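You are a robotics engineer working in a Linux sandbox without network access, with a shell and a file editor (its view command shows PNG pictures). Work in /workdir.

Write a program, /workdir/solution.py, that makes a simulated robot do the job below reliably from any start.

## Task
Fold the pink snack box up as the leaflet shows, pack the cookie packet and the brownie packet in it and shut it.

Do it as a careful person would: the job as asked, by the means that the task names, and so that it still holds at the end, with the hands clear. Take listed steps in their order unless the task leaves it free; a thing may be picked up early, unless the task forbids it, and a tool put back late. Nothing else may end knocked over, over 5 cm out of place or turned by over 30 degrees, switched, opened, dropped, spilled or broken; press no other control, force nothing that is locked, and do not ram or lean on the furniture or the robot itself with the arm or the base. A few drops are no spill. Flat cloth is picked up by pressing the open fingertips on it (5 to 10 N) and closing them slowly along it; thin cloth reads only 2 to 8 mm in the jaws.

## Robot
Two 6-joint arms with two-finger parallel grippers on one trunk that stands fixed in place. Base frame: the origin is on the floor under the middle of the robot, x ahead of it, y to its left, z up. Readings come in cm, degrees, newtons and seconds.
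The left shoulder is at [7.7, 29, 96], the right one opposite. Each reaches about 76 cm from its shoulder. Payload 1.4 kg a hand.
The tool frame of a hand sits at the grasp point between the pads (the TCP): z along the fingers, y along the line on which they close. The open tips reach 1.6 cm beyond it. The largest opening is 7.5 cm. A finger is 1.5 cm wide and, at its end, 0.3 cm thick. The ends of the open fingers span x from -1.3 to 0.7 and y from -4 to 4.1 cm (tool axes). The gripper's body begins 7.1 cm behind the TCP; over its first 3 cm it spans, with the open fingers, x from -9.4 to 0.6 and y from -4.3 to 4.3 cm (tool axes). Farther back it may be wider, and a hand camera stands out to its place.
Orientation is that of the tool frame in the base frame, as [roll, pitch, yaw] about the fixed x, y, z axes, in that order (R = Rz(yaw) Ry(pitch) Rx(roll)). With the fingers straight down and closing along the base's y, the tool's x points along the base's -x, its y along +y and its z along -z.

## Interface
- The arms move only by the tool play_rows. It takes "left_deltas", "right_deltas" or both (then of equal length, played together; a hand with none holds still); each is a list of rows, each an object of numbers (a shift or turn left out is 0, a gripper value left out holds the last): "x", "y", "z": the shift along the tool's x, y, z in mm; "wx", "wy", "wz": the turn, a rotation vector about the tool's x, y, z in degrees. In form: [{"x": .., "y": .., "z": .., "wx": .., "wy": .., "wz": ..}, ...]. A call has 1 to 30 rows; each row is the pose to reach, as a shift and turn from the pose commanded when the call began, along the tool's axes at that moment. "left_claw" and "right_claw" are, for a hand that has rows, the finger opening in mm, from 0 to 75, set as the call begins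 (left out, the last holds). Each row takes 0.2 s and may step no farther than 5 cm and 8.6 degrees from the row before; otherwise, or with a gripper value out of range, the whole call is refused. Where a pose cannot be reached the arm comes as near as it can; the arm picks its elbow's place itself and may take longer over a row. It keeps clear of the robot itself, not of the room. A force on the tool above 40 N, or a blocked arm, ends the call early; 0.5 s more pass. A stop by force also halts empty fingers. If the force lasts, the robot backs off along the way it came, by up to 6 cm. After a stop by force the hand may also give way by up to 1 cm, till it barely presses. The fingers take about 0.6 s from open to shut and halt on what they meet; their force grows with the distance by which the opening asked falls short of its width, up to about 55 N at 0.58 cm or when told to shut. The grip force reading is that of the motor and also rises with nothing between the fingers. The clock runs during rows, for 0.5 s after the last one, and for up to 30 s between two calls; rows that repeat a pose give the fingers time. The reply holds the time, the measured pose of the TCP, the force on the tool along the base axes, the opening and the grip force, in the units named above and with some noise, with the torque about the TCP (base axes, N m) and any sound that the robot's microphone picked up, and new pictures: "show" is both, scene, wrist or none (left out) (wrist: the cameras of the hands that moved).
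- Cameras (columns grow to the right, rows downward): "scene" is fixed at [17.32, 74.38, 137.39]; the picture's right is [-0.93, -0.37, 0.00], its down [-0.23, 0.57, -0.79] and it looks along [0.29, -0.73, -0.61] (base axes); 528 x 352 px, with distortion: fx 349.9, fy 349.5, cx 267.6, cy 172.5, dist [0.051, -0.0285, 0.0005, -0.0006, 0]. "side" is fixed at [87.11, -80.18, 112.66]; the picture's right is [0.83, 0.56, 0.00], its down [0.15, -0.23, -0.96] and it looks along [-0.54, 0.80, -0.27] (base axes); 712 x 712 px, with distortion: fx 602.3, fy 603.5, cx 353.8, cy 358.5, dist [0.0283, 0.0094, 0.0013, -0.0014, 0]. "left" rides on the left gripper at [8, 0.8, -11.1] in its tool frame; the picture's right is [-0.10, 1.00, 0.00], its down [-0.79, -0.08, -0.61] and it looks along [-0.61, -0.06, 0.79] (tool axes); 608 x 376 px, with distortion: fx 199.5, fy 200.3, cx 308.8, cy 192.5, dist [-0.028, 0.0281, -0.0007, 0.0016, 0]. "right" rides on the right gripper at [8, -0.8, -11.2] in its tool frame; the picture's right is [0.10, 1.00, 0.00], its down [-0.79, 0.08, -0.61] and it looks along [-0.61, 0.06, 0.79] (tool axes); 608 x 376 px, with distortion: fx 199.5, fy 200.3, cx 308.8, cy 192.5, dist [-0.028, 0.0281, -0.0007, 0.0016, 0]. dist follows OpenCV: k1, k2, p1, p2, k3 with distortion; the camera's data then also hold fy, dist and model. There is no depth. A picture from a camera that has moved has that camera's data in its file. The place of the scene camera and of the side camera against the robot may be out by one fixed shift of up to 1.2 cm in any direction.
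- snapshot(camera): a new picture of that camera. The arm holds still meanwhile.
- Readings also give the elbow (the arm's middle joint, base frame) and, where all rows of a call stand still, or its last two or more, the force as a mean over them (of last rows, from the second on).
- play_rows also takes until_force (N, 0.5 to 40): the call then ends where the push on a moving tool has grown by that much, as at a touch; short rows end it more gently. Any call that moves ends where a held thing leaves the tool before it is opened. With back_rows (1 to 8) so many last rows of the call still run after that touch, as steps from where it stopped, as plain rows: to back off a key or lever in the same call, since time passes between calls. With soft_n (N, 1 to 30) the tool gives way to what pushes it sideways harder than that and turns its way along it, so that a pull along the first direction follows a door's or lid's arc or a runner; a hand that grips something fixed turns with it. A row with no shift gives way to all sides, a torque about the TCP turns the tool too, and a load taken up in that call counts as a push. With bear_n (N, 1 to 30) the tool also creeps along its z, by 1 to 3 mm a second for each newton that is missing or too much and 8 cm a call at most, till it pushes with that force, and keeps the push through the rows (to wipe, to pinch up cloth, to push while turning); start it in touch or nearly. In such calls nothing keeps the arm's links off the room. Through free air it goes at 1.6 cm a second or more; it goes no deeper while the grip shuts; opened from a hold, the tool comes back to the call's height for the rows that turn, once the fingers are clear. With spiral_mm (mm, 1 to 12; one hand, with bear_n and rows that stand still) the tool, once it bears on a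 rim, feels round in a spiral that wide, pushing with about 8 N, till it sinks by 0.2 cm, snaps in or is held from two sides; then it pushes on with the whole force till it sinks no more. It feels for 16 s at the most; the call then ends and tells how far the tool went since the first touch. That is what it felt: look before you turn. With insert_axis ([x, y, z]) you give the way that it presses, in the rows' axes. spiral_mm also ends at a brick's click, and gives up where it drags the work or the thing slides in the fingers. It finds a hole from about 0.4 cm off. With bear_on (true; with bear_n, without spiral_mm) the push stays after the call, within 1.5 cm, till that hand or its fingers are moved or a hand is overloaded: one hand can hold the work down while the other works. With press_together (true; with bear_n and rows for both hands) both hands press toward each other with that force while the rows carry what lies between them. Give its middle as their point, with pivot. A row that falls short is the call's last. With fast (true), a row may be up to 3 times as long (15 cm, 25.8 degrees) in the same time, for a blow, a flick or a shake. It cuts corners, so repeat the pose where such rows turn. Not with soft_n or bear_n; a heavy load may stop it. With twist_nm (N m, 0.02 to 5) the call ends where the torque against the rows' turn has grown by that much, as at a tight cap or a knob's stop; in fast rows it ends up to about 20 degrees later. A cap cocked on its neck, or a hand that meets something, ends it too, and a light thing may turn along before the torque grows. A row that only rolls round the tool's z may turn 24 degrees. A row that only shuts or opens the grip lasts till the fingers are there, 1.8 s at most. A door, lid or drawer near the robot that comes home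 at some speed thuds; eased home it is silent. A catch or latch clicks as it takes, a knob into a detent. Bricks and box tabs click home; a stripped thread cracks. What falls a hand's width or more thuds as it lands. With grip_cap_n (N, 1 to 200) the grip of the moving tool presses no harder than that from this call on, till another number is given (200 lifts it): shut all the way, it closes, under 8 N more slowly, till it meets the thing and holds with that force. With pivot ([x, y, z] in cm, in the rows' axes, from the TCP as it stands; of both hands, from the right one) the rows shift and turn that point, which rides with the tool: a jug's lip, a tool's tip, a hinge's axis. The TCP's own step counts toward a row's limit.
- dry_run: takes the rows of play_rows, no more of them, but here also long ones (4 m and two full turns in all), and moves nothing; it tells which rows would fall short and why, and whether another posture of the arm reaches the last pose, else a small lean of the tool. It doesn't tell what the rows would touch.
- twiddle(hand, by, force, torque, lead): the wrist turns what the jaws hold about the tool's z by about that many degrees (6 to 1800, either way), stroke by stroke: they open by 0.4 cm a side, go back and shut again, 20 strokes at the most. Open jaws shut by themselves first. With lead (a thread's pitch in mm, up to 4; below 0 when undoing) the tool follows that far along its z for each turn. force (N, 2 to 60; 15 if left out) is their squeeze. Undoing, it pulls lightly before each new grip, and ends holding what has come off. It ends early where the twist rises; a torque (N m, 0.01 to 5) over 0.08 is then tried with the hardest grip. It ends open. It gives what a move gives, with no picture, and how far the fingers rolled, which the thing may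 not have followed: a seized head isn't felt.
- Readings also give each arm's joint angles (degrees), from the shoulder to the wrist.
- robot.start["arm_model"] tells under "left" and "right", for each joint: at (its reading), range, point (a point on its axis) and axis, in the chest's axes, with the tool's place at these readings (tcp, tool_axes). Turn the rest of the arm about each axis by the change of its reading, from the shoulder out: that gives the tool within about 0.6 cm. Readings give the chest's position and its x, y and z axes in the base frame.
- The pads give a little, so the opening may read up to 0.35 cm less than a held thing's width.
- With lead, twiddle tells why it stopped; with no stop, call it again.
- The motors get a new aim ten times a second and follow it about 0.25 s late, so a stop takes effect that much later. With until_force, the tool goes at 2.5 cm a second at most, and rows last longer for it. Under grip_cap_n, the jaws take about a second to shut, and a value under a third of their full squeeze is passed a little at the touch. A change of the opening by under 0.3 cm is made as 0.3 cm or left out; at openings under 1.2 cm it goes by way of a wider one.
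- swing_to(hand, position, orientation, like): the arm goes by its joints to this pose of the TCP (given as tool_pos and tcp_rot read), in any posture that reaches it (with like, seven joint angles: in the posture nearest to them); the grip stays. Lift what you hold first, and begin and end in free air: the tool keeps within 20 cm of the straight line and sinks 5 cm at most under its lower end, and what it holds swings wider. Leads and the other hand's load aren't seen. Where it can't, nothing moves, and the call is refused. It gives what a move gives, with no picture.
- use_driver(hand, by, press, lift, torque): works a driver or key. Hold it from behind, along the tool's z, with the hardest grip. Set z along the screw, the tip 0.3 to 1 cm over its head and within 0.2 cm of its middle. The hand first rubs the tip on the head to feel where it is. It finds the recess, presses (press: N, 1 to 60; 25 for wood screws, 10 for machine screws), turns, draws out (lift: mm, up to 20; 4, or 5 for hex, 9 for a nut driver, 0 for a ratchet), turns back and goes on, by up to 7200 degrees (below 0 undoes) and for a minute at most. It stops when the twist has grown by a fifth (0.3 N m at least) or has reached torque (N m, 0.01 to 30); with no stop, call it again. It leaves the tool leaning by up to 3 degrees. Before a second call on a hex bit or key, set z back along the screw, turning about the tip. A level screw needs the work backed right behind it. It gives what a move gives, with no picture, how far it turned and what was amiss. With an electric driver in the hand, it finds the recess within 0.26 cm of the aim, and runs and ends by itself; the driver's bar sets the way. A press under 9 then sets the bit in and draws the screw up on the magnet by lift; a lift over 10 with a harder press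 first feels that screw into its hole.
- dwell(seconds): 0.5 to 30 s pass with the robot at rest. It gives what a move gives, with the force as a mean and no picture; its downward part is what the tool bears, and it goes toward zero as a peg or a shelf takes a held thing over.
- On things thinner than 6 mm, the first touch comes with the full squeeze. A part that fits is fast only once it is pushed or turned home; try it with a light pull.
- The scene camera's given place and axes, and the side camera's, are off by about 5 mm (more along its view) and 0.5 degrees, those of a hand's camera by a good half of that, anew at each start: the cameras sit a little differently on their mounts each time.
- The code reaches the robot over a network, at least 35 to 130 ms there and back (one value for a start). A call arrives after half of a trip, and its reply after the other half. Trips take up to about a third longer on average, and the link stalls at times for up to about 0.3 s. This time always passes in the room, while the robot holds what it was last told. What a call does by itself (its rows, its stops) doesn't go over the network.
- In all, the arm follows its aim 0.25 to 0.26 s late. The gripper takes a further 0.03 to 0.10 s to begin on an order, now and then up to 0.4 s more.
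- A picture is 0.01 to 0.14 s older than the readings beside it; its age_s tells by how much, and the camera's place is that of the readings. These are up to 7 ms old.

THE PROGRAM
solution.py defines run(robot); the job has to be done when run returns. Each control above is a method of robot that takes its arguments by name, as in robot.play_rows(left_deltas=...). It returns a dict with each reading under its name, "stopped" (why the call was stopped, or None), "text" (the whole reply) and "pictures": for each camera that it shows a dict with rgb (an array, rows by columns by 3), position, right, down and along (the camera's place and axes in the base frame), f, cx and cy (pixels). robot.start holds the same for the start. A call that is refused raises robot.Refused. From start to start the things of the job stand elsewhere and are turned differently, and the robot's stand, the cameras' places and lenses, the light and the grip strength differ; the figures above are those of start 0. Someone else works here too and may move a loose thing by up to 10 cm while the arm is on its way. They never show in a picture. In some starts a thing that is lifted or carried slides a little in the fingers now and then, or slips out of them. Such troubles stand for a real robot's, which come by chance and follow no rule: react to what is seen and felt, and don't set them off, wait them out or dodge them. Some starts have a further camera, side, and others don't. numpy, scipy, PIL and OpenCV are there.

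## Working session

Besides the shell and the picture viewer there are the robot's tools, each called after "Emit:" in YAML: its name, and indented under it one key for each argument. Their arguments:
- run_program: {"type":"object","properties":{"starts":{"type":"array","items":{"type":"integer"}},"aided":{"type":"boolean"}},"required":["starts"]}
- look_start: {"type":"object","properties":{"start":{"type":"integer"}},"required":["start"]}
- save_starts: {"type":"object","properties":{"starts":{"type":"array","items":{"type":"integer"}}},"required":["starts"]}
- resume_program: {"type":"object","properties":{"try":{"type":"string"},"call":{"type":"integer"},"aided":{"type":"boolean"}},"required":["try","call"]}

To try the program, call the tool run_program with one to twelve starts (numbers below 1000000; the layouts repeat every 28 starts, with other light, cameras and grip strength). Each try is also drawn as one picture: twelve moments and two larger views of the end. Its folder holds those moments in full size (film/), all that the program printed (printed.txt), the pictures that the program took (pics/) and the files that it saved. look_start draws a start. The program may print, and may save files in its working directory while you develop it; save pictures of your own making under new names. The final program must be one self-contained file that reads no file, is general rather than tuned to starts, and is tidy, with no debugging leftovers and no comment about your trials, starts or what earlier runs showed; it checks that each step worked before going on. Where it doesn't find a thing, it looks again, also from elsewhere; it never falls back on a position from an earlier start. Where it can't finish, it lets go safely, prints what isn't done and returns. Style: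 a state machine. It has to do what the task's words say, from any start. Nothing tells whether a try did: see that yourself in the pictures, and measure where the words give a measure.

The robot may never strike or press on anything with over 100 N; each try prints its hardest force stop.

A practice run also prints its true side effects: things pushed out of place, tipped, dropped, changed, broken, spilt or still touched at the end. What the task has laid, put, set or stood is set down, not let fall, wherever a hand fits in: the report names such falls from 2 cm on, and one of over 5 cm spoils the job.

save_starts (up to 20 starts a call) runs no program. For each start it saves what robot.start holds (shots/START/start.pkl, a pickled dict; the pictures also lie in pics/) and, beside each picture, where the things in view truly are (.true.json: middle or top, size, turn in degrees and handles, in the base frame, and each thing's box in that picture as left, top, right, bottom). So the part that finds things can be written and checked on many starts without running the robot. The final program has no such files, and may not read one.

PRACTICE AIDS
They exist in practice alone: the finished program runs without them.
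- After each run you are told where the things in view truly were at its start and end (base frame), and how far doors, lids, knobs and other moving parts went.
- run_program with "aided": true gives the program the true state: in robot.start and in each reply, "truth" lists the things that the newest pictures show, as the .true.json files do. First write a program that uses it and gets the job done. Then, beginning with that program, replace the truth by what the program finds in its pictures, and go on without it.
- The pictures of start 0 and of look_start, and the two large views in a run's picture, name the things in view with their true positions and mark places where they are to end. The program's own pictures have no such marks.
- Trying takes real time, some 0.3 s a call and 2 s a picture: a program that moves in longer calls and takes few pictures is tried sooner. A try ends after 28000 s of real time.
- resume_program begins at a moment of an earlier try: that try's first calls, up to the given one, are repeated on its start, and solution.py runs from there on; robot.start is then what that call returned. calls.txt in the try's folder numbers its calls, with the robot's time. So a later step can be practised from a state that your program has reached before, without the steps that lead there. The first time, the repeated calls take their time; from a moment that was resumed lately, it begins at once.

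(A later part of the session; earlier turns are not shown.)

```bash
cd /workdir && sed -n 1,560p src/job.py
```

```text
# ---------------------------------------------------------------- choosing poses
ORIGIN = np.zeros(3)
OUTLINE_POINTS = RIM_POINT[(RIM_JOINED < 0) & ~RIM_SLOT][::3]
CREASE = 0.85    # N cm that a centimetre of crease resists with


def heading(azimuth, dip):
    return np.array([cos(dip) * cos(azimuth), cos(dip) * sin(azimuth), -sin(dip)])


def hands(azimuths, dips, roll=30):
    """Tool axes with the fingers pointing each of these ways, at every roll."""
    return [aim(heading(a, d), heading(a, d - 90)) @ rot(UP, r) for a in azimuths for d in dips for r in range(0, 360, roll)]


def placed(point, R, at=TIP, force=ORIGIN):
    """The step with these axes that has this point of the tool at that point."""
    return Step(pose(R, point - R @ at), force, at)


def lowest(R):
    """The part of the shut fingertips that meets a level surface first."""
    x, y = np.clip(-R[2, :2] / 0.15, -1, 1)
    return np.array([0.75 * x - 0.05, 0.3 * y, 1.6])


def against(frames, push, angle, R):
    """The step at which a finger, its tip behind the push's point, just touches the panels' outside."""
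    *point, force = (value(angle) if callable(value) else value for value in (*push.point, push.force))
    ks = [NAMES.index(n) for n in push.panels]
    F, balls = frames[ks[0]], hand_balls(push.opening)[:FINGER_BALLS]
    finger = -math.copysign(1, R[:, 1] @ F[:3, 2])
    step = placed(apply(F, (*point, 0)), R, TIP + (0, finger * push.opening / 2, 0), F[:3, 2] * force)
    balls = balls[balls[:, 1] * finger > 0] if push.opening else balls
    P = apply(inv(F) @ step.T, balls[:, :3])
    beside = np.maximum((P[:, :2] @ FENCES[ks, :, :2].transpose(0, 2, 1) + FENCES[ks, None, :, 2]).max(-1).min(0), 0)
    over = beside < balls[:, 3]
    return step.moved(-F[:3, 2] * (P[over, 2] + np.sqrt(balls[over, 3] ** 2 - beside[over] ** 2)).max())


def between(keys, values, at):
    """The tool axes at this place between the keys."""
    k = np.interp(at, keys, np.arange(len(keys)))
    i = min(int(k), len(keys) - 2)
    return blend(pose(values[i]), pose(values[i + 1]), k - i)[:3, :3]


def cheapest(costs, links):
    """The cheapest way to pick one of each layer, and what it costs."""
    total, before = costs[0], []
    for cost, link in zip(costs[1:], links):
        ways = total[:, None] + link
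        total = cost + ways.min(0)
        before.append(ways.argmin(0))
    chain = [int(total.argmin())]
    for best in before[::-1]:
        chain.insert(0, int(best[chain[0]]))
    return chain, total.min()


def span(a, b, size):
    return np.linspace(a, b, max(2, math.ceil(abs(b - a) / size) + 1))


def ramp(angles, values):
    return lambda angle: np.interp(angle, angles, values)


# What is pushed, where, the box's state at each angle, and how hard. With an opening, the panel lies between the
# fingers. Sway lists other angles that the back wall may take meanwhile.
Push = collections.namedtuple('Push', 'panels point state force opening sway', defaults=[0.0, ()])
# A flap that is rolled over: where along its crease, the hand's tilt along it, the camera's side and the first lean.
Roll = collections.namedtuple('Roll', 'flap place tilt camera lean')


# ---------------------------------------------------------------- the job
class Job:
    def __init__(self, robot):
        self.rig = Rig(robot)
        self.world = self.rig.world
        self.grips, self.snacks, self.bends, self.views = {}, {}, {}, []

    def step(self, point, R, at=TIP, force=ORIGIN):
        """A step given in the box's frame."""
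        B = self.world.box()
        return placed(apply(B, point), B[:3, :3] @ R, np.asarray(at, float), B[:3, :3] @ force)

    def imagine(self, place=None, tip=None, **angles):
        """The estimate as it would be with the box placed, tipped or folded otherwise."""
        x = self.world.x.copy()
        if place is not None:
            x[World.PLACE] = place
        if tip is not None:
            x[World.TIP] = tip
        for name, angle in angles.items():
            x[self.world.index(name)] = angle
        return x

    def frames(self, **changes):
        return self.world.frames(self.imagine(**changes))

    def level(self):
        """The axes of the box as it would stand flat on the table."""
        return rot(UP, self.world.x[World.PLACE][2])

    def choose(self, side, options, other=None):
        """Of options (cost, poses, result) the result with the least cost and trouble, and that sum."""
        other = self.rig.arms[OTHER[side]].balls() if other is None else other
        strain = self.rig.arms[side].strain
        bounded = [(cost + max(strain(T) for T, *_ in poses), cost, poses, result) for cost, poses, result in options]
        best, least = None, np.inf
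        for bound, cost, poses, result in sorted(bounded, key=lambda option: option[0]):
            if bound >= least:
                break
            worst = 0.0
            for T, opening, frames, *near in poses:
                worst = max(worst, self.rig.trouble(side, T, opening, frames, *near or [other]))
                if cost + worst >= least:
                    break
            else:
                best, least = result, cost + worst
                chosen = poses  #D
        explain(self, side, least, chosen, other)  #D
        return best, least

    def plan_push(self, side, push, keys, first=None):
        """Tool axes for a push at these angles, so that the arm has room all the way and turns little."""
        arm, other, level = self.rig.arms[side], self.rig.arms[OTHER[side]].balls(), self.level()
        lids, on_lid = [self.frames(back=a) for a in push.sway], CARRIES[NAMES.index('lid')][:, None, None]
        trouble = lambda step, frames: self.rig.trouble(side, step.T, push.opening, [frames] + [np.where(on_lid, F, frames) for F in lids], other)
        layers, costs, joints = [], [], []
        for angle in keys:
            frames, options = self.world.frames(push.state(angle)), []
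            normal = frames[NAMES.index(push.panels[0])][:3, 2]
            for R in [first] if first is not None and not layers else PUSH_AXES:
                _, across, facing = normal @ level @ R
                if facing > -0.5 and (abs(across) > 0.65 or not push.opening) or R is first:
                    step = against(frames, push, angle, level @ R)
                    cost = (max(-facing - (0.2 if push.opening else 0.1), facing - 0.75 - 0.25 * abs(normal[2]), 0) / 0.4) ** 2
                    cost += step.force @ step.force * (1 - facing ** 2) / 40
                    options.append((arm.strain(step.T), cost, step, R, np.sign(across) * push.opening))
            options.sort(key=lambda option: option[0])
            options = options[:max(20, sum(option[0] < 1.5 for option in options))]
            entering = not layers and not push.opening
            costs.append(np.array([cost + max(trouble(step, frames), entering and trouble(step.back(ENTRY), frames))
                                   for _, cost, step, _, _ in options]))
            joints.append([(*solve_arm(side, step.T)[0] * (1, 1, 1, 1, 1, 0.7), 100 * finger) for _, _, step, _, finger in options])
            layers.append([option[3] for option in options])
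        links, tried = [(cdist(a, b) / 70) ** 2 for a, b in zip(joints, joints[1:])], {}
        for _ in range(150):
            chain, total = cheapest(costs, links)
            axes = [layer[i] for layer, i in zip(layers, chain)]
            new = [link for link in zip(itertools.count(), chain, chain[1:]) if link not in tried]
            for k, i, j in new:
                worst = max(trouble(self.push_step(push, a, between(keys, axes, a)), self.world.frames(push.state(a)))
                            for a in np.linspace(keys[k], keys[k + 1], 5)[1:-1])
                tried[k, i, j] = extra = max(2 * worst - costs[k][i] - costs[k + 1][j], 0)
                links[k][i, j] += extra
                if extra > 1:
                    links[k] += 0.1 * extra * np.outer(*(np.exp(-(cdist(q, [q[n]])[:, 0] / 40) ** 2) for q, n in zip(joints[k:], (i, j))))
            if not new:
                break
        explain(self, side, total, [(self.push_step(push, a, between(keys, axes, a)).T, push.opening, self.world.frames(push.state(a))) for a in span(keys[0], keys[-1], 7)], other)  #D
        return axes

    def push_step(self, push, angle, axes, loaded=False):
        step = against(self.world.frames(push.state(angle)), push, angle, self.level() @ axes)
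        return step if loaded else step.pushing(ORIGIN)

    def pusher(self, side, push, keys, first=None):
        """A function that gives the steps of this push from one angle to another; only a rising one bears its force."""
        axes = self.plan_push(side, push, keys, first)
        return lambda a, b: [self.push_step(push, c, between(keys, axes, c), b > a) for c in span(a, b, 7)]

    def wait(self, seconds):
        for part in np.diff(span(0, seconds, 30)):
            self.rig.take(self.rig.robot.dwell(seconds=max(float(part), 0.5)))

    def look(self, *cameras, otherwise=()):
        fit, self.views = self.rig.look(*cameras, otherwise=otherwise)
        report(self.rig, fit, self.views)  #D
        return fit

    def vantage(self, side, X):
        """Bring this hand's camera to where it sees these points well."""
        rig, frames = self.rig, self.world.frames()
        arm, other = rig.arms[side], rig.arms[OTHER[side]].balls()
        middle, lens, options = X.mean(0), self.world.lens[side][:3, 3], []
        now = solve_arm(side, arm.goal.T)[0]
        for R in hands(range(0, 360, 45), (80, 62, 45), 45):
            eye = middle - R @ (-0.25, 0, 0.97) * 23
            T = pose(R, eye - R @ lens)
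            if arm.strain(T) < 0.5:
                seen = (first_hit(frames, eye, X)[1] > 0.96) & ~hidden(other, eye, X)
                turn = np.linalg.norm((solve_arm(side, T)[0] - now) * SWEEP)
                options.append((3 * (1 - seen.mean()) + (turn / 60) ** 2 + R[2, 2] + 1, [(T, arm.opening, frames)], T))
        if options:
            rig.travel(side, self.choose(side, options)[0])

    def survey(self, side, names, otherwise=()):
        """Look at these panels from where they show well."""
        mine = np.isin(RIM_PANEL, [NAMES.index(n) for n in names])
        F = self.world.frames()[RIM_PANEL[mine]]
        self.vantage(side, np.einsum('nij,nj->ni', F[:, :3, :3], RIM_POINT[mine])[::3] + F[::3, :3, 3])
        return self.look(side, otherwise=otherwise)

    # ------------------------------------------------------------ holding
    def press(self, side, step, force, above=2.5):
        """Hold the card down with the shut fingertips."""
        self.rig.travel(side, step.moved(above * UP), 0)
        self.rig.settle(side, 0.25)
        self.rig.move({side: [step.moved(0.2 * UP).pushing(-1.5 * UP), step.pushing(-force * UP)]}, speed=3.5)
        brief(self.rig, side, 'press')  #D

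    def unpress(self, side):
        free = self.rig.arms[side].goal.pushing(ORIGIN)
        self.rig.move({side: [free, free.moved(2.5 * UP)]}, speed=6)

    def shut_on(self, side, name, force=200):
        """Shut the fingers on this panel; tells whether they have it."""
        self.rig.move({}, claws={side: 0}, rest=2, grip_cap_n=force)
        brief(self.rig, side, 'shut')  #D
        if self.rig.arms[side].opening > 0.1:
            self.grips[side] = name
        return side in self.grips

    def grip_pose(self, side):
        return inv(self.world.frames()[NAMES.index(self.grips[side])]) @ self.rig.arms[side].pose()

    def carry(self, states, speed=5.0, turn=25.0):
        """Take the panels that the hands grip through these states of the box."""
        frames, grips = [self.world.frames(x) for x in states], {side: self.grip_pose(side) for side in self.grips}
        self.rig.move({side: [Step(F[NAMES.index(self.grips[side])] @ G, at=ORIGIN) for F in frames] for side, G in grips.items()}, speed, turn)
        self.world.suppose(states[-1])
        for side in grips: brief(self.rig, side, 'carried')  #D

    def let_go(self, side, opening=2.5, back=5.5):
        self.rig.insist({}, claws={side: opening}, grip_cap_n=200)
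        self.rig.insist({side: self.rig.arms[side].goal.back(back)}, speed=6)
        self.grips.pop(side, None)

    # ------------------------------------------------------------ the first grip
    def begin(self):
        dev_begin(self.rig)  #D
        t = truth_of(self.rig.robot.start) if not REAL else {k: v for e in self.rig.robot.log for k, v in truth_of(e).items()}  #D
        self.snacks = {n: pose(rot(UP, t[n + ' packet']['yaw']), t[n + ' packet']['centre']) for n in SNACKS}  #D
        self.mind_snacks()
        a, b = (complex(*T[:2, 3]) for T in self.snacks.values())
        self.board = (a + b) / 2, (a - b) / abs(a - b)
        xs = apply(self.world.box(), OUTLINE_POINTS)[:, 0]
        self.depth = xs.min(), xs.max()
        return 'lift_ear'

    def park(self, *sides):
        for side in sides:
            if np.linalg.norm(self.rig.arms[side].goal.T[:3, 3] - PARK[side][:3, 3]) > 1:
                self.rig.travel(side, PARK[side])

    def ear_step(self, ear, axes, angle, inside=0.0, below=0.0, force=ORIGIN):
        """The step with the outer finger's face at the end of this ear; the force is along and across the ear."""
        s = SIGN[ear[-1]]
        along, across = np.array([s * cos(angle), 0, sin(angle)]), np.array([-s * sin(angle), 0, cos(angle)])
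        point = (s * 8.5, -8.3, 0) + 5.7 * along - (s * inside, 0, below)
        at = (lowest(axes)[0], np.sign(axes[0, 1] * s) * EAR_OPENING / 2, 1.6)
        return self.step(point, axes, at, -force[0] * along + force[1] * across)

    def plan_ear(self):
        """The ear, the hand and its axes, and the other hand's press, with which the first fold is easiest."""
        plans, flat = [], self.world.frames()
        for ear, side in itertools.product(('ear_fL', 'ear_fR'), BASE):
            s, options = SIGN[ear[-1]], []
            for tilt, camera in itertools.product((0, -10, 10, -20, 20, -30, 30), (-1, 1)):
                axes = rot((0, s, 0), 7) @ aim((0, sin(tilt), -cos(tilt)), (0, camera, 0))
                steps = [self.ear_step(ear, axes, a, below=b) for a, b in ((0, -0.2), (100, 1.5), (100, -2))]
                options.append(((tilt / 30) ** 2, [(p.T, EAR_OPENING, flat) for p in steps], (axes, steps)))
            (axes, steps), cost = self.choose(side, options, FAR_AWAY)
            plans.append((cost + 0.6 * (ear != 'ear_fL') + 0.3 * (side == 'right'), ear, side, axes, steps))
        best, least = None, np.inf
        for cost, ear, side, axes, steps in sorted(plans, key=lambda plan: plan[0]):
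            if cost >= least:
                break
            holder, options = OTHER[side], []
            for u, v in itertools.product((2, 5.5), (0, 4.5, 8)):
                point = apply(self.world.box(), (-SIGN[ear[-1]] * u, v - 8.3, CARD))
                way = math.degrees(math.atan2(*(point - BASE[holder])[1::-1]))
< truncated lines 288-314 >
...0.9, a / 14))) for a in range(3, 52, 4)]}, speed=2, rest=3)
        brief(rig, side, 'lift')  #D
        rig.move({side: [at(40, -0.6, low), at(25, -1.0, low), at(22, -0.9, low + 1.4)]}, speed=4)
        brief(rig, side, 'off')  #D
        rig.move({side: at(22, 0, low + 1.4, (2.5, 0))}, speed=2, rest=2)
        rig.move({side: [at(a, 0, low + 1.4, (max(3.3 - a / 25, 0), 0.9)) for a in range(26, 103, 4)]}, speed=3, rest=10)
        brief(rig, side, 'stand')  #D
        rig.move({side: [at(a, 0, low + 1.4) for a in (85, 70, 55)] + [at(45, -0.8, 0), at(45, -0.8, -5)]}, speed=7)
        self.unpress(OTHER[side])
        self.world.expect(8.0, **{ear: 55})
        self.world.loosen(0.3, 1.5)
        self.look(side)
        self.park(OTHER[side])
        return 'place_blank'

    # ------------------------------------------------------------ moving the blank
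    def crowding(self, places):
        """For each of these places, how far the card would reach into the snack board or out of the room it came in."""
        F = (inv(self.world.box()) @ self.world.frames())[RIM_PANEL[::4]]
        P = np.einsum('nij,nj->ni', F[:, :3, :3], RIM_POINT[::4]) + F[:, :3, 3]
        P = P[P[:, 2] < 3.5] @ (1, 1j, 0)
        turn, middle = np.exp(1j * np.radians(places[:, 2:])), places[:, :2] @ (1, 1j)
        P = P * turn + middle[:, None]
        Q = (P - self.board[0]) / self.board[1]
        board = np.maximum(np.abs(Q.real) - 8.5, np.abs(Q.imag) - 7).min(1)
        base = (OUTLINE[0] @ (1, 1j) * turn).real.min(1) + middle.real
        return np.maximum.reduce([1.2 - board, P.real.max(1) - self.depth[1] - 0.5, self.depth[0] - base, 0 * base])

    def way_to(self, wanted):
        """Places that lead from where the box lies to the free place nearest to the wanted one."""
        now = self.world.x[World.PLACE]
        goals = grid(np.arange(30, 50), np.arange(-4, 34), np.arange(-110, -79, 5))
        goals[:, 2] += 360 * np.round((now[2] - goals[:, 2]) / 360)
        wish = (((goals - wanted) / (4, 10, np.inf)) ** 2).sum(1) + (((goals[:, 2] - wanted[2] + 180) % 360 - 180) / 12) ** 2
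        goal = goals[(wish + 5 * self.crowding(goals)).argmin()]
        shifts, way = grid(np.arange(-12, 13), np.arange(-12, 13), [0]), []
        for s in span(0, 1, 1 / max(np.abs((goal - now) / (3, 3, 8)).max(), 1))[1:]:
            places = now + s * (goal - now) + shifts
            way.append(places[(np.linalg.norm(shifts, axis=1) + 4 * self.crowding(places)).argmin()])
        return way

    def pinches(self, name, depths, places, leans):
        """Ways to take a panel by its faces, as tool poses in the panel's frame."""
        k = NAMES.index(name)
        out = cross(AXIS[k], UP) * -1
        for r, v, lean, camera in itertools.product(depths, places, leans, (-1, 1)):
            z = -cos(lean) * out - sin(lean) * np.abs(AXIS[k])
            yield pose(aim(z, camera * cross(UP, z)), PIVOT[k] + r * out + v * np.abs(AXIS[k])), r, v, lean

    def take(self, side, name, G, depth=3.0):
        """Bring the open fingers so deep round this panel and shut them."""
        rig = self.rig
        step = lambda: Step(self.world.frames()[NAMES.index(name)] @ G, at=ORIGIN)
        rig.travel(side, step().back(depth + 3), PINCH_OPENING)
        self.look(side)
        rig.move({side: step().back(depth + 0.5)}, speed=5)
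        rig.settle(side, 0.2)
        rig.move({side: step()}, speed=4)
        brief(rig, side, 'round')  #D
        held = self.shut_on(side, name)
        self.world.loosen(0.4, 2)
        self.world.expect(5.0, **{name: self.world.angle(name)})
        self.look(side)
        return held

    def flat_place(self):
        """Where the box would lie with its front crease set down."""
        crease = apply(self.world.box(), (0, -HALF_Y, 0)) + HALF_Y * self.level()[:, 1]
        return np.array([*crease[:2], self.world.x[World.PLACE][2]])

    def tipped(self, place, tip, front, back=2.0):
        """The base tipped up about the front crease, or about the front wall's free edge where that is lower."""
        raised = max(tip - front, 0)
        shift = (HALF_Y * (cos(tip) - 1) + WALL * (cos(raised) - 1)) * np.array([-sin(place[2]), cos(place[2]), 0])
        return self.imagine(place + shift, (tip, 0, HALF_Y * sin(tip) + WALL * sin(raised)), front=front, back=back)

    def place_blank(self):
        """Drag the blank by its ear to the working place; take the ear so that it can also raise the front wall."""
        way = self.way_to((42, 6, -95))
        drag = [self.imagine(place) for place in way]
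        ends = [(drag[:n], 4 + 6 * (1 - n / len(drag))) for n in sorted({math.ceil(len(drag) * s / 6) for s in range(1, 7)})]
        plans = []
        for ear, side in itertools.product(('ear_fL', 'ear_fR'), BASE):
            if self.world.angle(ear) < 35:
                continue
            k, options, now = NAMES.index(ear), [], self.world.frames()
            tasks = [(states, cost, False) for states, cost in ends]
            if (ear, side) == ('ear_fL', 'left'):
                tasks.append((drag + [self.tipped(way[-1], LIFT_TIP, -SAG)], 0, True))
            for (states, cost, raising), upright in itertools.product(tasks, (85, 65)):
                for x in states:
                    x[self.world.index(ear)] = upright
                frames = [self.world.frames(x) for x in states[::-1][:3] + states[:-3:2]]
                for G, r, _, _ in self.pinches(ear, (4.3,), (-8.9,), range(-40, 31, 7)):
                    poses = [(F[k] @ G, 0.3, F) for F in frames] + [(now[k] @ G, PINCH_OPENING, now), (now[k] @ G @ pose(None, (0, 0, -6)), 0, now)]
                    options.append((cost + (85 - upright) / 100, poses, (ear, side, G, upright, raising, min(len(states), len(way)))))
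            plans.append(self.choose(side, options, FAR_AWAY))
        (ear, side, G, upright, raising, count), cost = min(plans, key=lambda plan: plan[1])
        print('place', ear, side, G[:3, 2], upright, raising, count, len(way), round(cost, 2), way[-1], self.crowding(np.array(way)).max().round(1))  #D
        self.park(OTHER[side])
        if not self.take(side, ear, G):
            return None
        self.carry([self.imagine(**{ear: a}) for a in span(self.world.angle(ear), upright, 10)])
        self.carry([self.imagine(place) for place in way[:count]], speed=7)
        self.world.loosen(0.5, 2)
        self.look(side)
        if raising:
            return 'prop_lid'
        self.carry([self.imagine(**{ear: a}) for a in span(upright, 62, 10)])
        self.let_go(side)
        self.world.expect(6.0, **{ear: 60})
        self.world.loosen(0.5, 2)
        self.look(side)
        return 'lift_ear' if count == len(way) and self.world.angle('ear_fL') < 35 else 'place_blank'

    # ------------------------------------------------------------ front and back wall
    @staticmethod
    def fork(state, force):
        """The push of the right hand's open fingers round the lid's wing."""
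        return Push(('wingR', 'lid'), (8.4, 18.5), state, force, 7.0)

    def prop_lid(self):
        """Tip the blank up by its ear, put a finger of the right hand under the lid and set the blank down on it."""
        rig, place = self.rig, self.flat_place()
        under = self.fork(lambda a: self.tipped(place, a, 0, 0), 0)
        self.fork_axes = self.plan_push('right', under, (LOW_TIP, LIFT_TIP - 3))[0]
        prop = self.push_step(under, PROP_TIP, self.fork_axes)
        rig.travel('right', prop.moved(self.level() @ (6.5, 0, 0)), under.opening)
        self.carry([self.tipped(place, a, -SAG, -2) for a in span(0, LIFT_TIP, 6)])
        rig.move({'right': prop}, speed=5)
        brief(rig, 'right', 'under')  #D
        self.carry([self.tipped(place, PROP_TIP, 0)])
        self.carry([self.imagine(ear_fL=a) for a in span(self.world.angle('ear_fL'), 60, 8)])
        self.let_go('left')
        self.world.suppose(self.tipped(place, PROP_TIP - 1, -1), self.tipped(place, PROP_TIP + 2, -1))
        self.world.expect(6.0, ear_fL=58)
        self.world.expect(1.5, front=-1, back=1)
        self.world.loosen(0.5, 2, 2)
        self.survey('left', ('front', 'base'), [self.tipped(place, 0, 0, 0)])
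        return 'raise_front' if self.world.x[World.TIP][0] > PROP_TIP / 2 else None

    def raise_front(self):
        """With the front wall held flat, raise the rest of the blank nearly upright, so that their crease takes the bend."""
        rig, place, options = self.rig, self.flat_place(), []
        tilt = self.fork(lambda a: self.tipped(place, a, a, min(a / 8, 5)), 0.8)
        for u, top in itertools.product((-3, 0, 3), (88, 78, 68)):
            frames = self.world.frames(tilt.state(top)), self.world.frames()
            for R in hands((30, 50, 70, 90, 110), (75, 65, 55, 45), 30):
                step = placed(apply(frames[0][1], (u, -8.6, CARD)), self.level() @ R, lowest(R))
                poses = [(step.pushing(-11 * UP), 0, frames[0]), (step.moved(3 * UP), 0, frames[1])]
                options.append(((88 - top) / 20 + (R[2, 2] + 1) * 2, poses, (step, top)))
        (step, top), _ = self.choose('left', options)
        self.press('left', step, 11, 3.5)
        push = self.pusher('right', tilt, span(PROP_TIP, top, 30), self.fork_axes)
        rig.move({'right': push(PROP_TIP + 2, top)}, speed=8, rest=6)
        brief(rig, 'right', f'tipped {top}')  #D
        rig.move({'right': push(top, PROP_TIP + 4)}, speed=9)
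        free = rig.arms['left'].goal.pushing(ORIGIN)
        rig.move({'left': [free, free.moved(self.level() @ (0, 0.4, 2.0))]}, speed=1.5)
        rig.move({'left': free.moved(self.level() @ (0, 1.5, 6.0)), 'right': self.push_step(tilt, LOW_TIP, self.fork_axes)}, speed=5)
        self.world.suppose(self.tipped(place, LOW_TIP, 0.47 * top), self.tipped(place, LOW_TIP + 3, 0.47 * top))
        self.world.expect(6.0, front=0.47 * top)
        self.world.loosen(0.7, 2.5, 1.5)
        self.survey('left', ('front', 'base'), [self.tipped(place, 0, 0.47 * top, 0)])
        return 'raise_back'

    def hold_down(self, side, points, states, force, above=2.5):
        """Press on the best of these points of the flat card, clear of the box in all these states."""
        frames, options = [self.world.frames(x) for x in states], []
        for (n, point), R in itertools.product(enumerate(points), hands((-20, 0, 20, 45, 70, 90), (80, 70, 60, 50), 30)):
            step = placed(apply(frames[0][0], (*point, CARD)), self.level() @ R, lowest(R))
            options.append(((R[2, 2] + 1) * 4 + 0.4 * n, [(step.pushing(-force * UP), 0, F) for F in frames], step))
        self.press(side, self.choose(side, options)[0], force, above)

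    def raise_back(self):
        """With the base held down, raise the lid and the back wall."""
        rig, place = self.rig, self.flat_place()
        lift = self.fork(lambda a: self.imagine(tip=ORIGIN, back=a, lid=0, wingR=0), 1.5)
        self.hold_down('left', ((-4.5, -0.5), (-3, -0.5), (-5, -2)), [self.imagine(place, ORIGIN, back=FORK_BEND + 3)], 12, 3)
        self.world.suppose(self.imagine(place))
        self.world.level()
        self.world.expect(4.0, back=1.5 * LOW_TIP)
        self.world.expect(2.0, lid=3, wingR=3)
        self.world.loosen(0.4, 1.5)
        self.look('left')
        push = self.pusher('right', lift, (2 * LOW_TIP, 55, 90, FORK_BEND), self.fork_axes)
        rig.move({'right': push(2 * LOW_TIP, FORK_BEND)}, speed=7)
        self.wait(5)
        brief(rig, 'right', 'forked')  #D
        rig.move({'right': push(FORK_BEND, 58)}, speed=8)
        rig.move({'right': rig.arms['right'].goal.moved(self.level() @ (6.5, 0, 1.5))}, speed=8)
        self.world.expect(6.0, back=62)
        self.world.expect(2.5, lid=1, wingR=0)
        self.world.loosen(0.5, 3)
        self.unpress('left')
        self.survey('left', ('base', 'back', 'ear_bL'), [self.imagine(back=0)])
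        return 'set_back' if self.world.angle('back') > 45 else None

    def set_back(self):
        """Push the lid far over the base, so that the back wall springs back to upright."""
        rig, first = self.rig, self.world.angle('back') - 7
        self.hold_down('left', ((-12, 1.5), (-15.5, 1.5), (-17.5, 1.5)), [self.imagine(back=a) for a in (BACK_BEND, 125, 100)], 14)
        down = Push(('back', 'lid', 'wingR', 'ear_bR'), (5.5, ramp((first + 5, 118), (18.5, 10.0))),
                    lambda a: self.imagine(back=a, lid=0), ramp((70, 100, 118, 135, 150), (0.5, 1.8, 4.5, 7, 13)))
        push = self.pusher('right', down, span(first, BACK_BEND, 38))
        start = push(first, first)[0]
        rig.travel('right', start.back(ENTRY), 0)
        rig.move({'right': start}, speed=7)
        rig.move({'right': push(first, 125)}, speed=6)  #D
        brief(rig, 'right', 'half')  #D
        rig.move({'right': push(125, BACK_BEND)}, speed=4)
        self.wait(9)
        brief(rig, 'right', 'held')  #D
        rig.move({'right': push(BACK_BEND, 80)}, speed=8)
        self.world.expect(7.0, back=90)
        self.world.expect(3.0, lid=2, ear_bL=-8, ear_bR=-8)
        self.world.loosen(0.5, 3)
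        self.survey('right', ('front', 'back', 'ear_bR'), [self.imagine(back=first + 7)])
        return 'take_front' if self.world.angle('back') > 72 else None

    def hold(self, side, force=7.0):
        """Press the gripped box onto the table."""
        self.rig.move({side: self.rig.arms[side].goal.pushing(-force * UP)})

    def plan_grip(self, side, name, places, states, opening, other=None):
        """The best of the ways to take this wall from above, given states that the box is to go through."""
        k, options = NAMES.index(name), []
        frames = [self.world.frames(x) for x in states]
        for G, _, v, lean in self.pinches(name, (4.0,), places, [SIDE[side] * a for a in (15, 25, 35, 45)]):
            poses = [(F[k] @ G, opening, F) for F in frames] + [(frames[0][k] @ G @ pose(None, (0, 0, -5)), opening, frames[0])]
            options.append((((abs(lean) - 35) / 25) ** 2 + 0.1 * (5 - abs(v)), poses, G))
        return self.choose(side, options, other)[0]

    def take_front(self):
        """With the base held down, the right hand pushes the front wall upright with one finger and shuts on it."""
        rig, rest = self.rig, self.world.angle('front')
        upright = self.imagine(front=90)
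        G = self.plan_grip('right', 'front', (4, 5), [upright], SCOOP_OPENING)
        top = Step(self.world.frames(upright)[NAMES.index('front')] @ G, at=ORIGIN)

        def scoop(a, before=0.0, force=0.0):
            shift = (0, SCOOP_OPENING / 2 - WALL * cos(a) - CARD / 2 - before, min(WALL * sin(a) - 4.0, 0))
            return top.moved(self.level() @ shift).pushing(self.level() @ (0, force * sin(a), force * cos(a)))
        rig.travel('right', scoop(rest, 1.2).back(6.5), SCOOP_OPENING)
        self.look('right')
        top = Step(self.frames(front=90)[NAMES.index('front')] @ G, at=ORIGIN)
        rest = self.world.angle('front')
```

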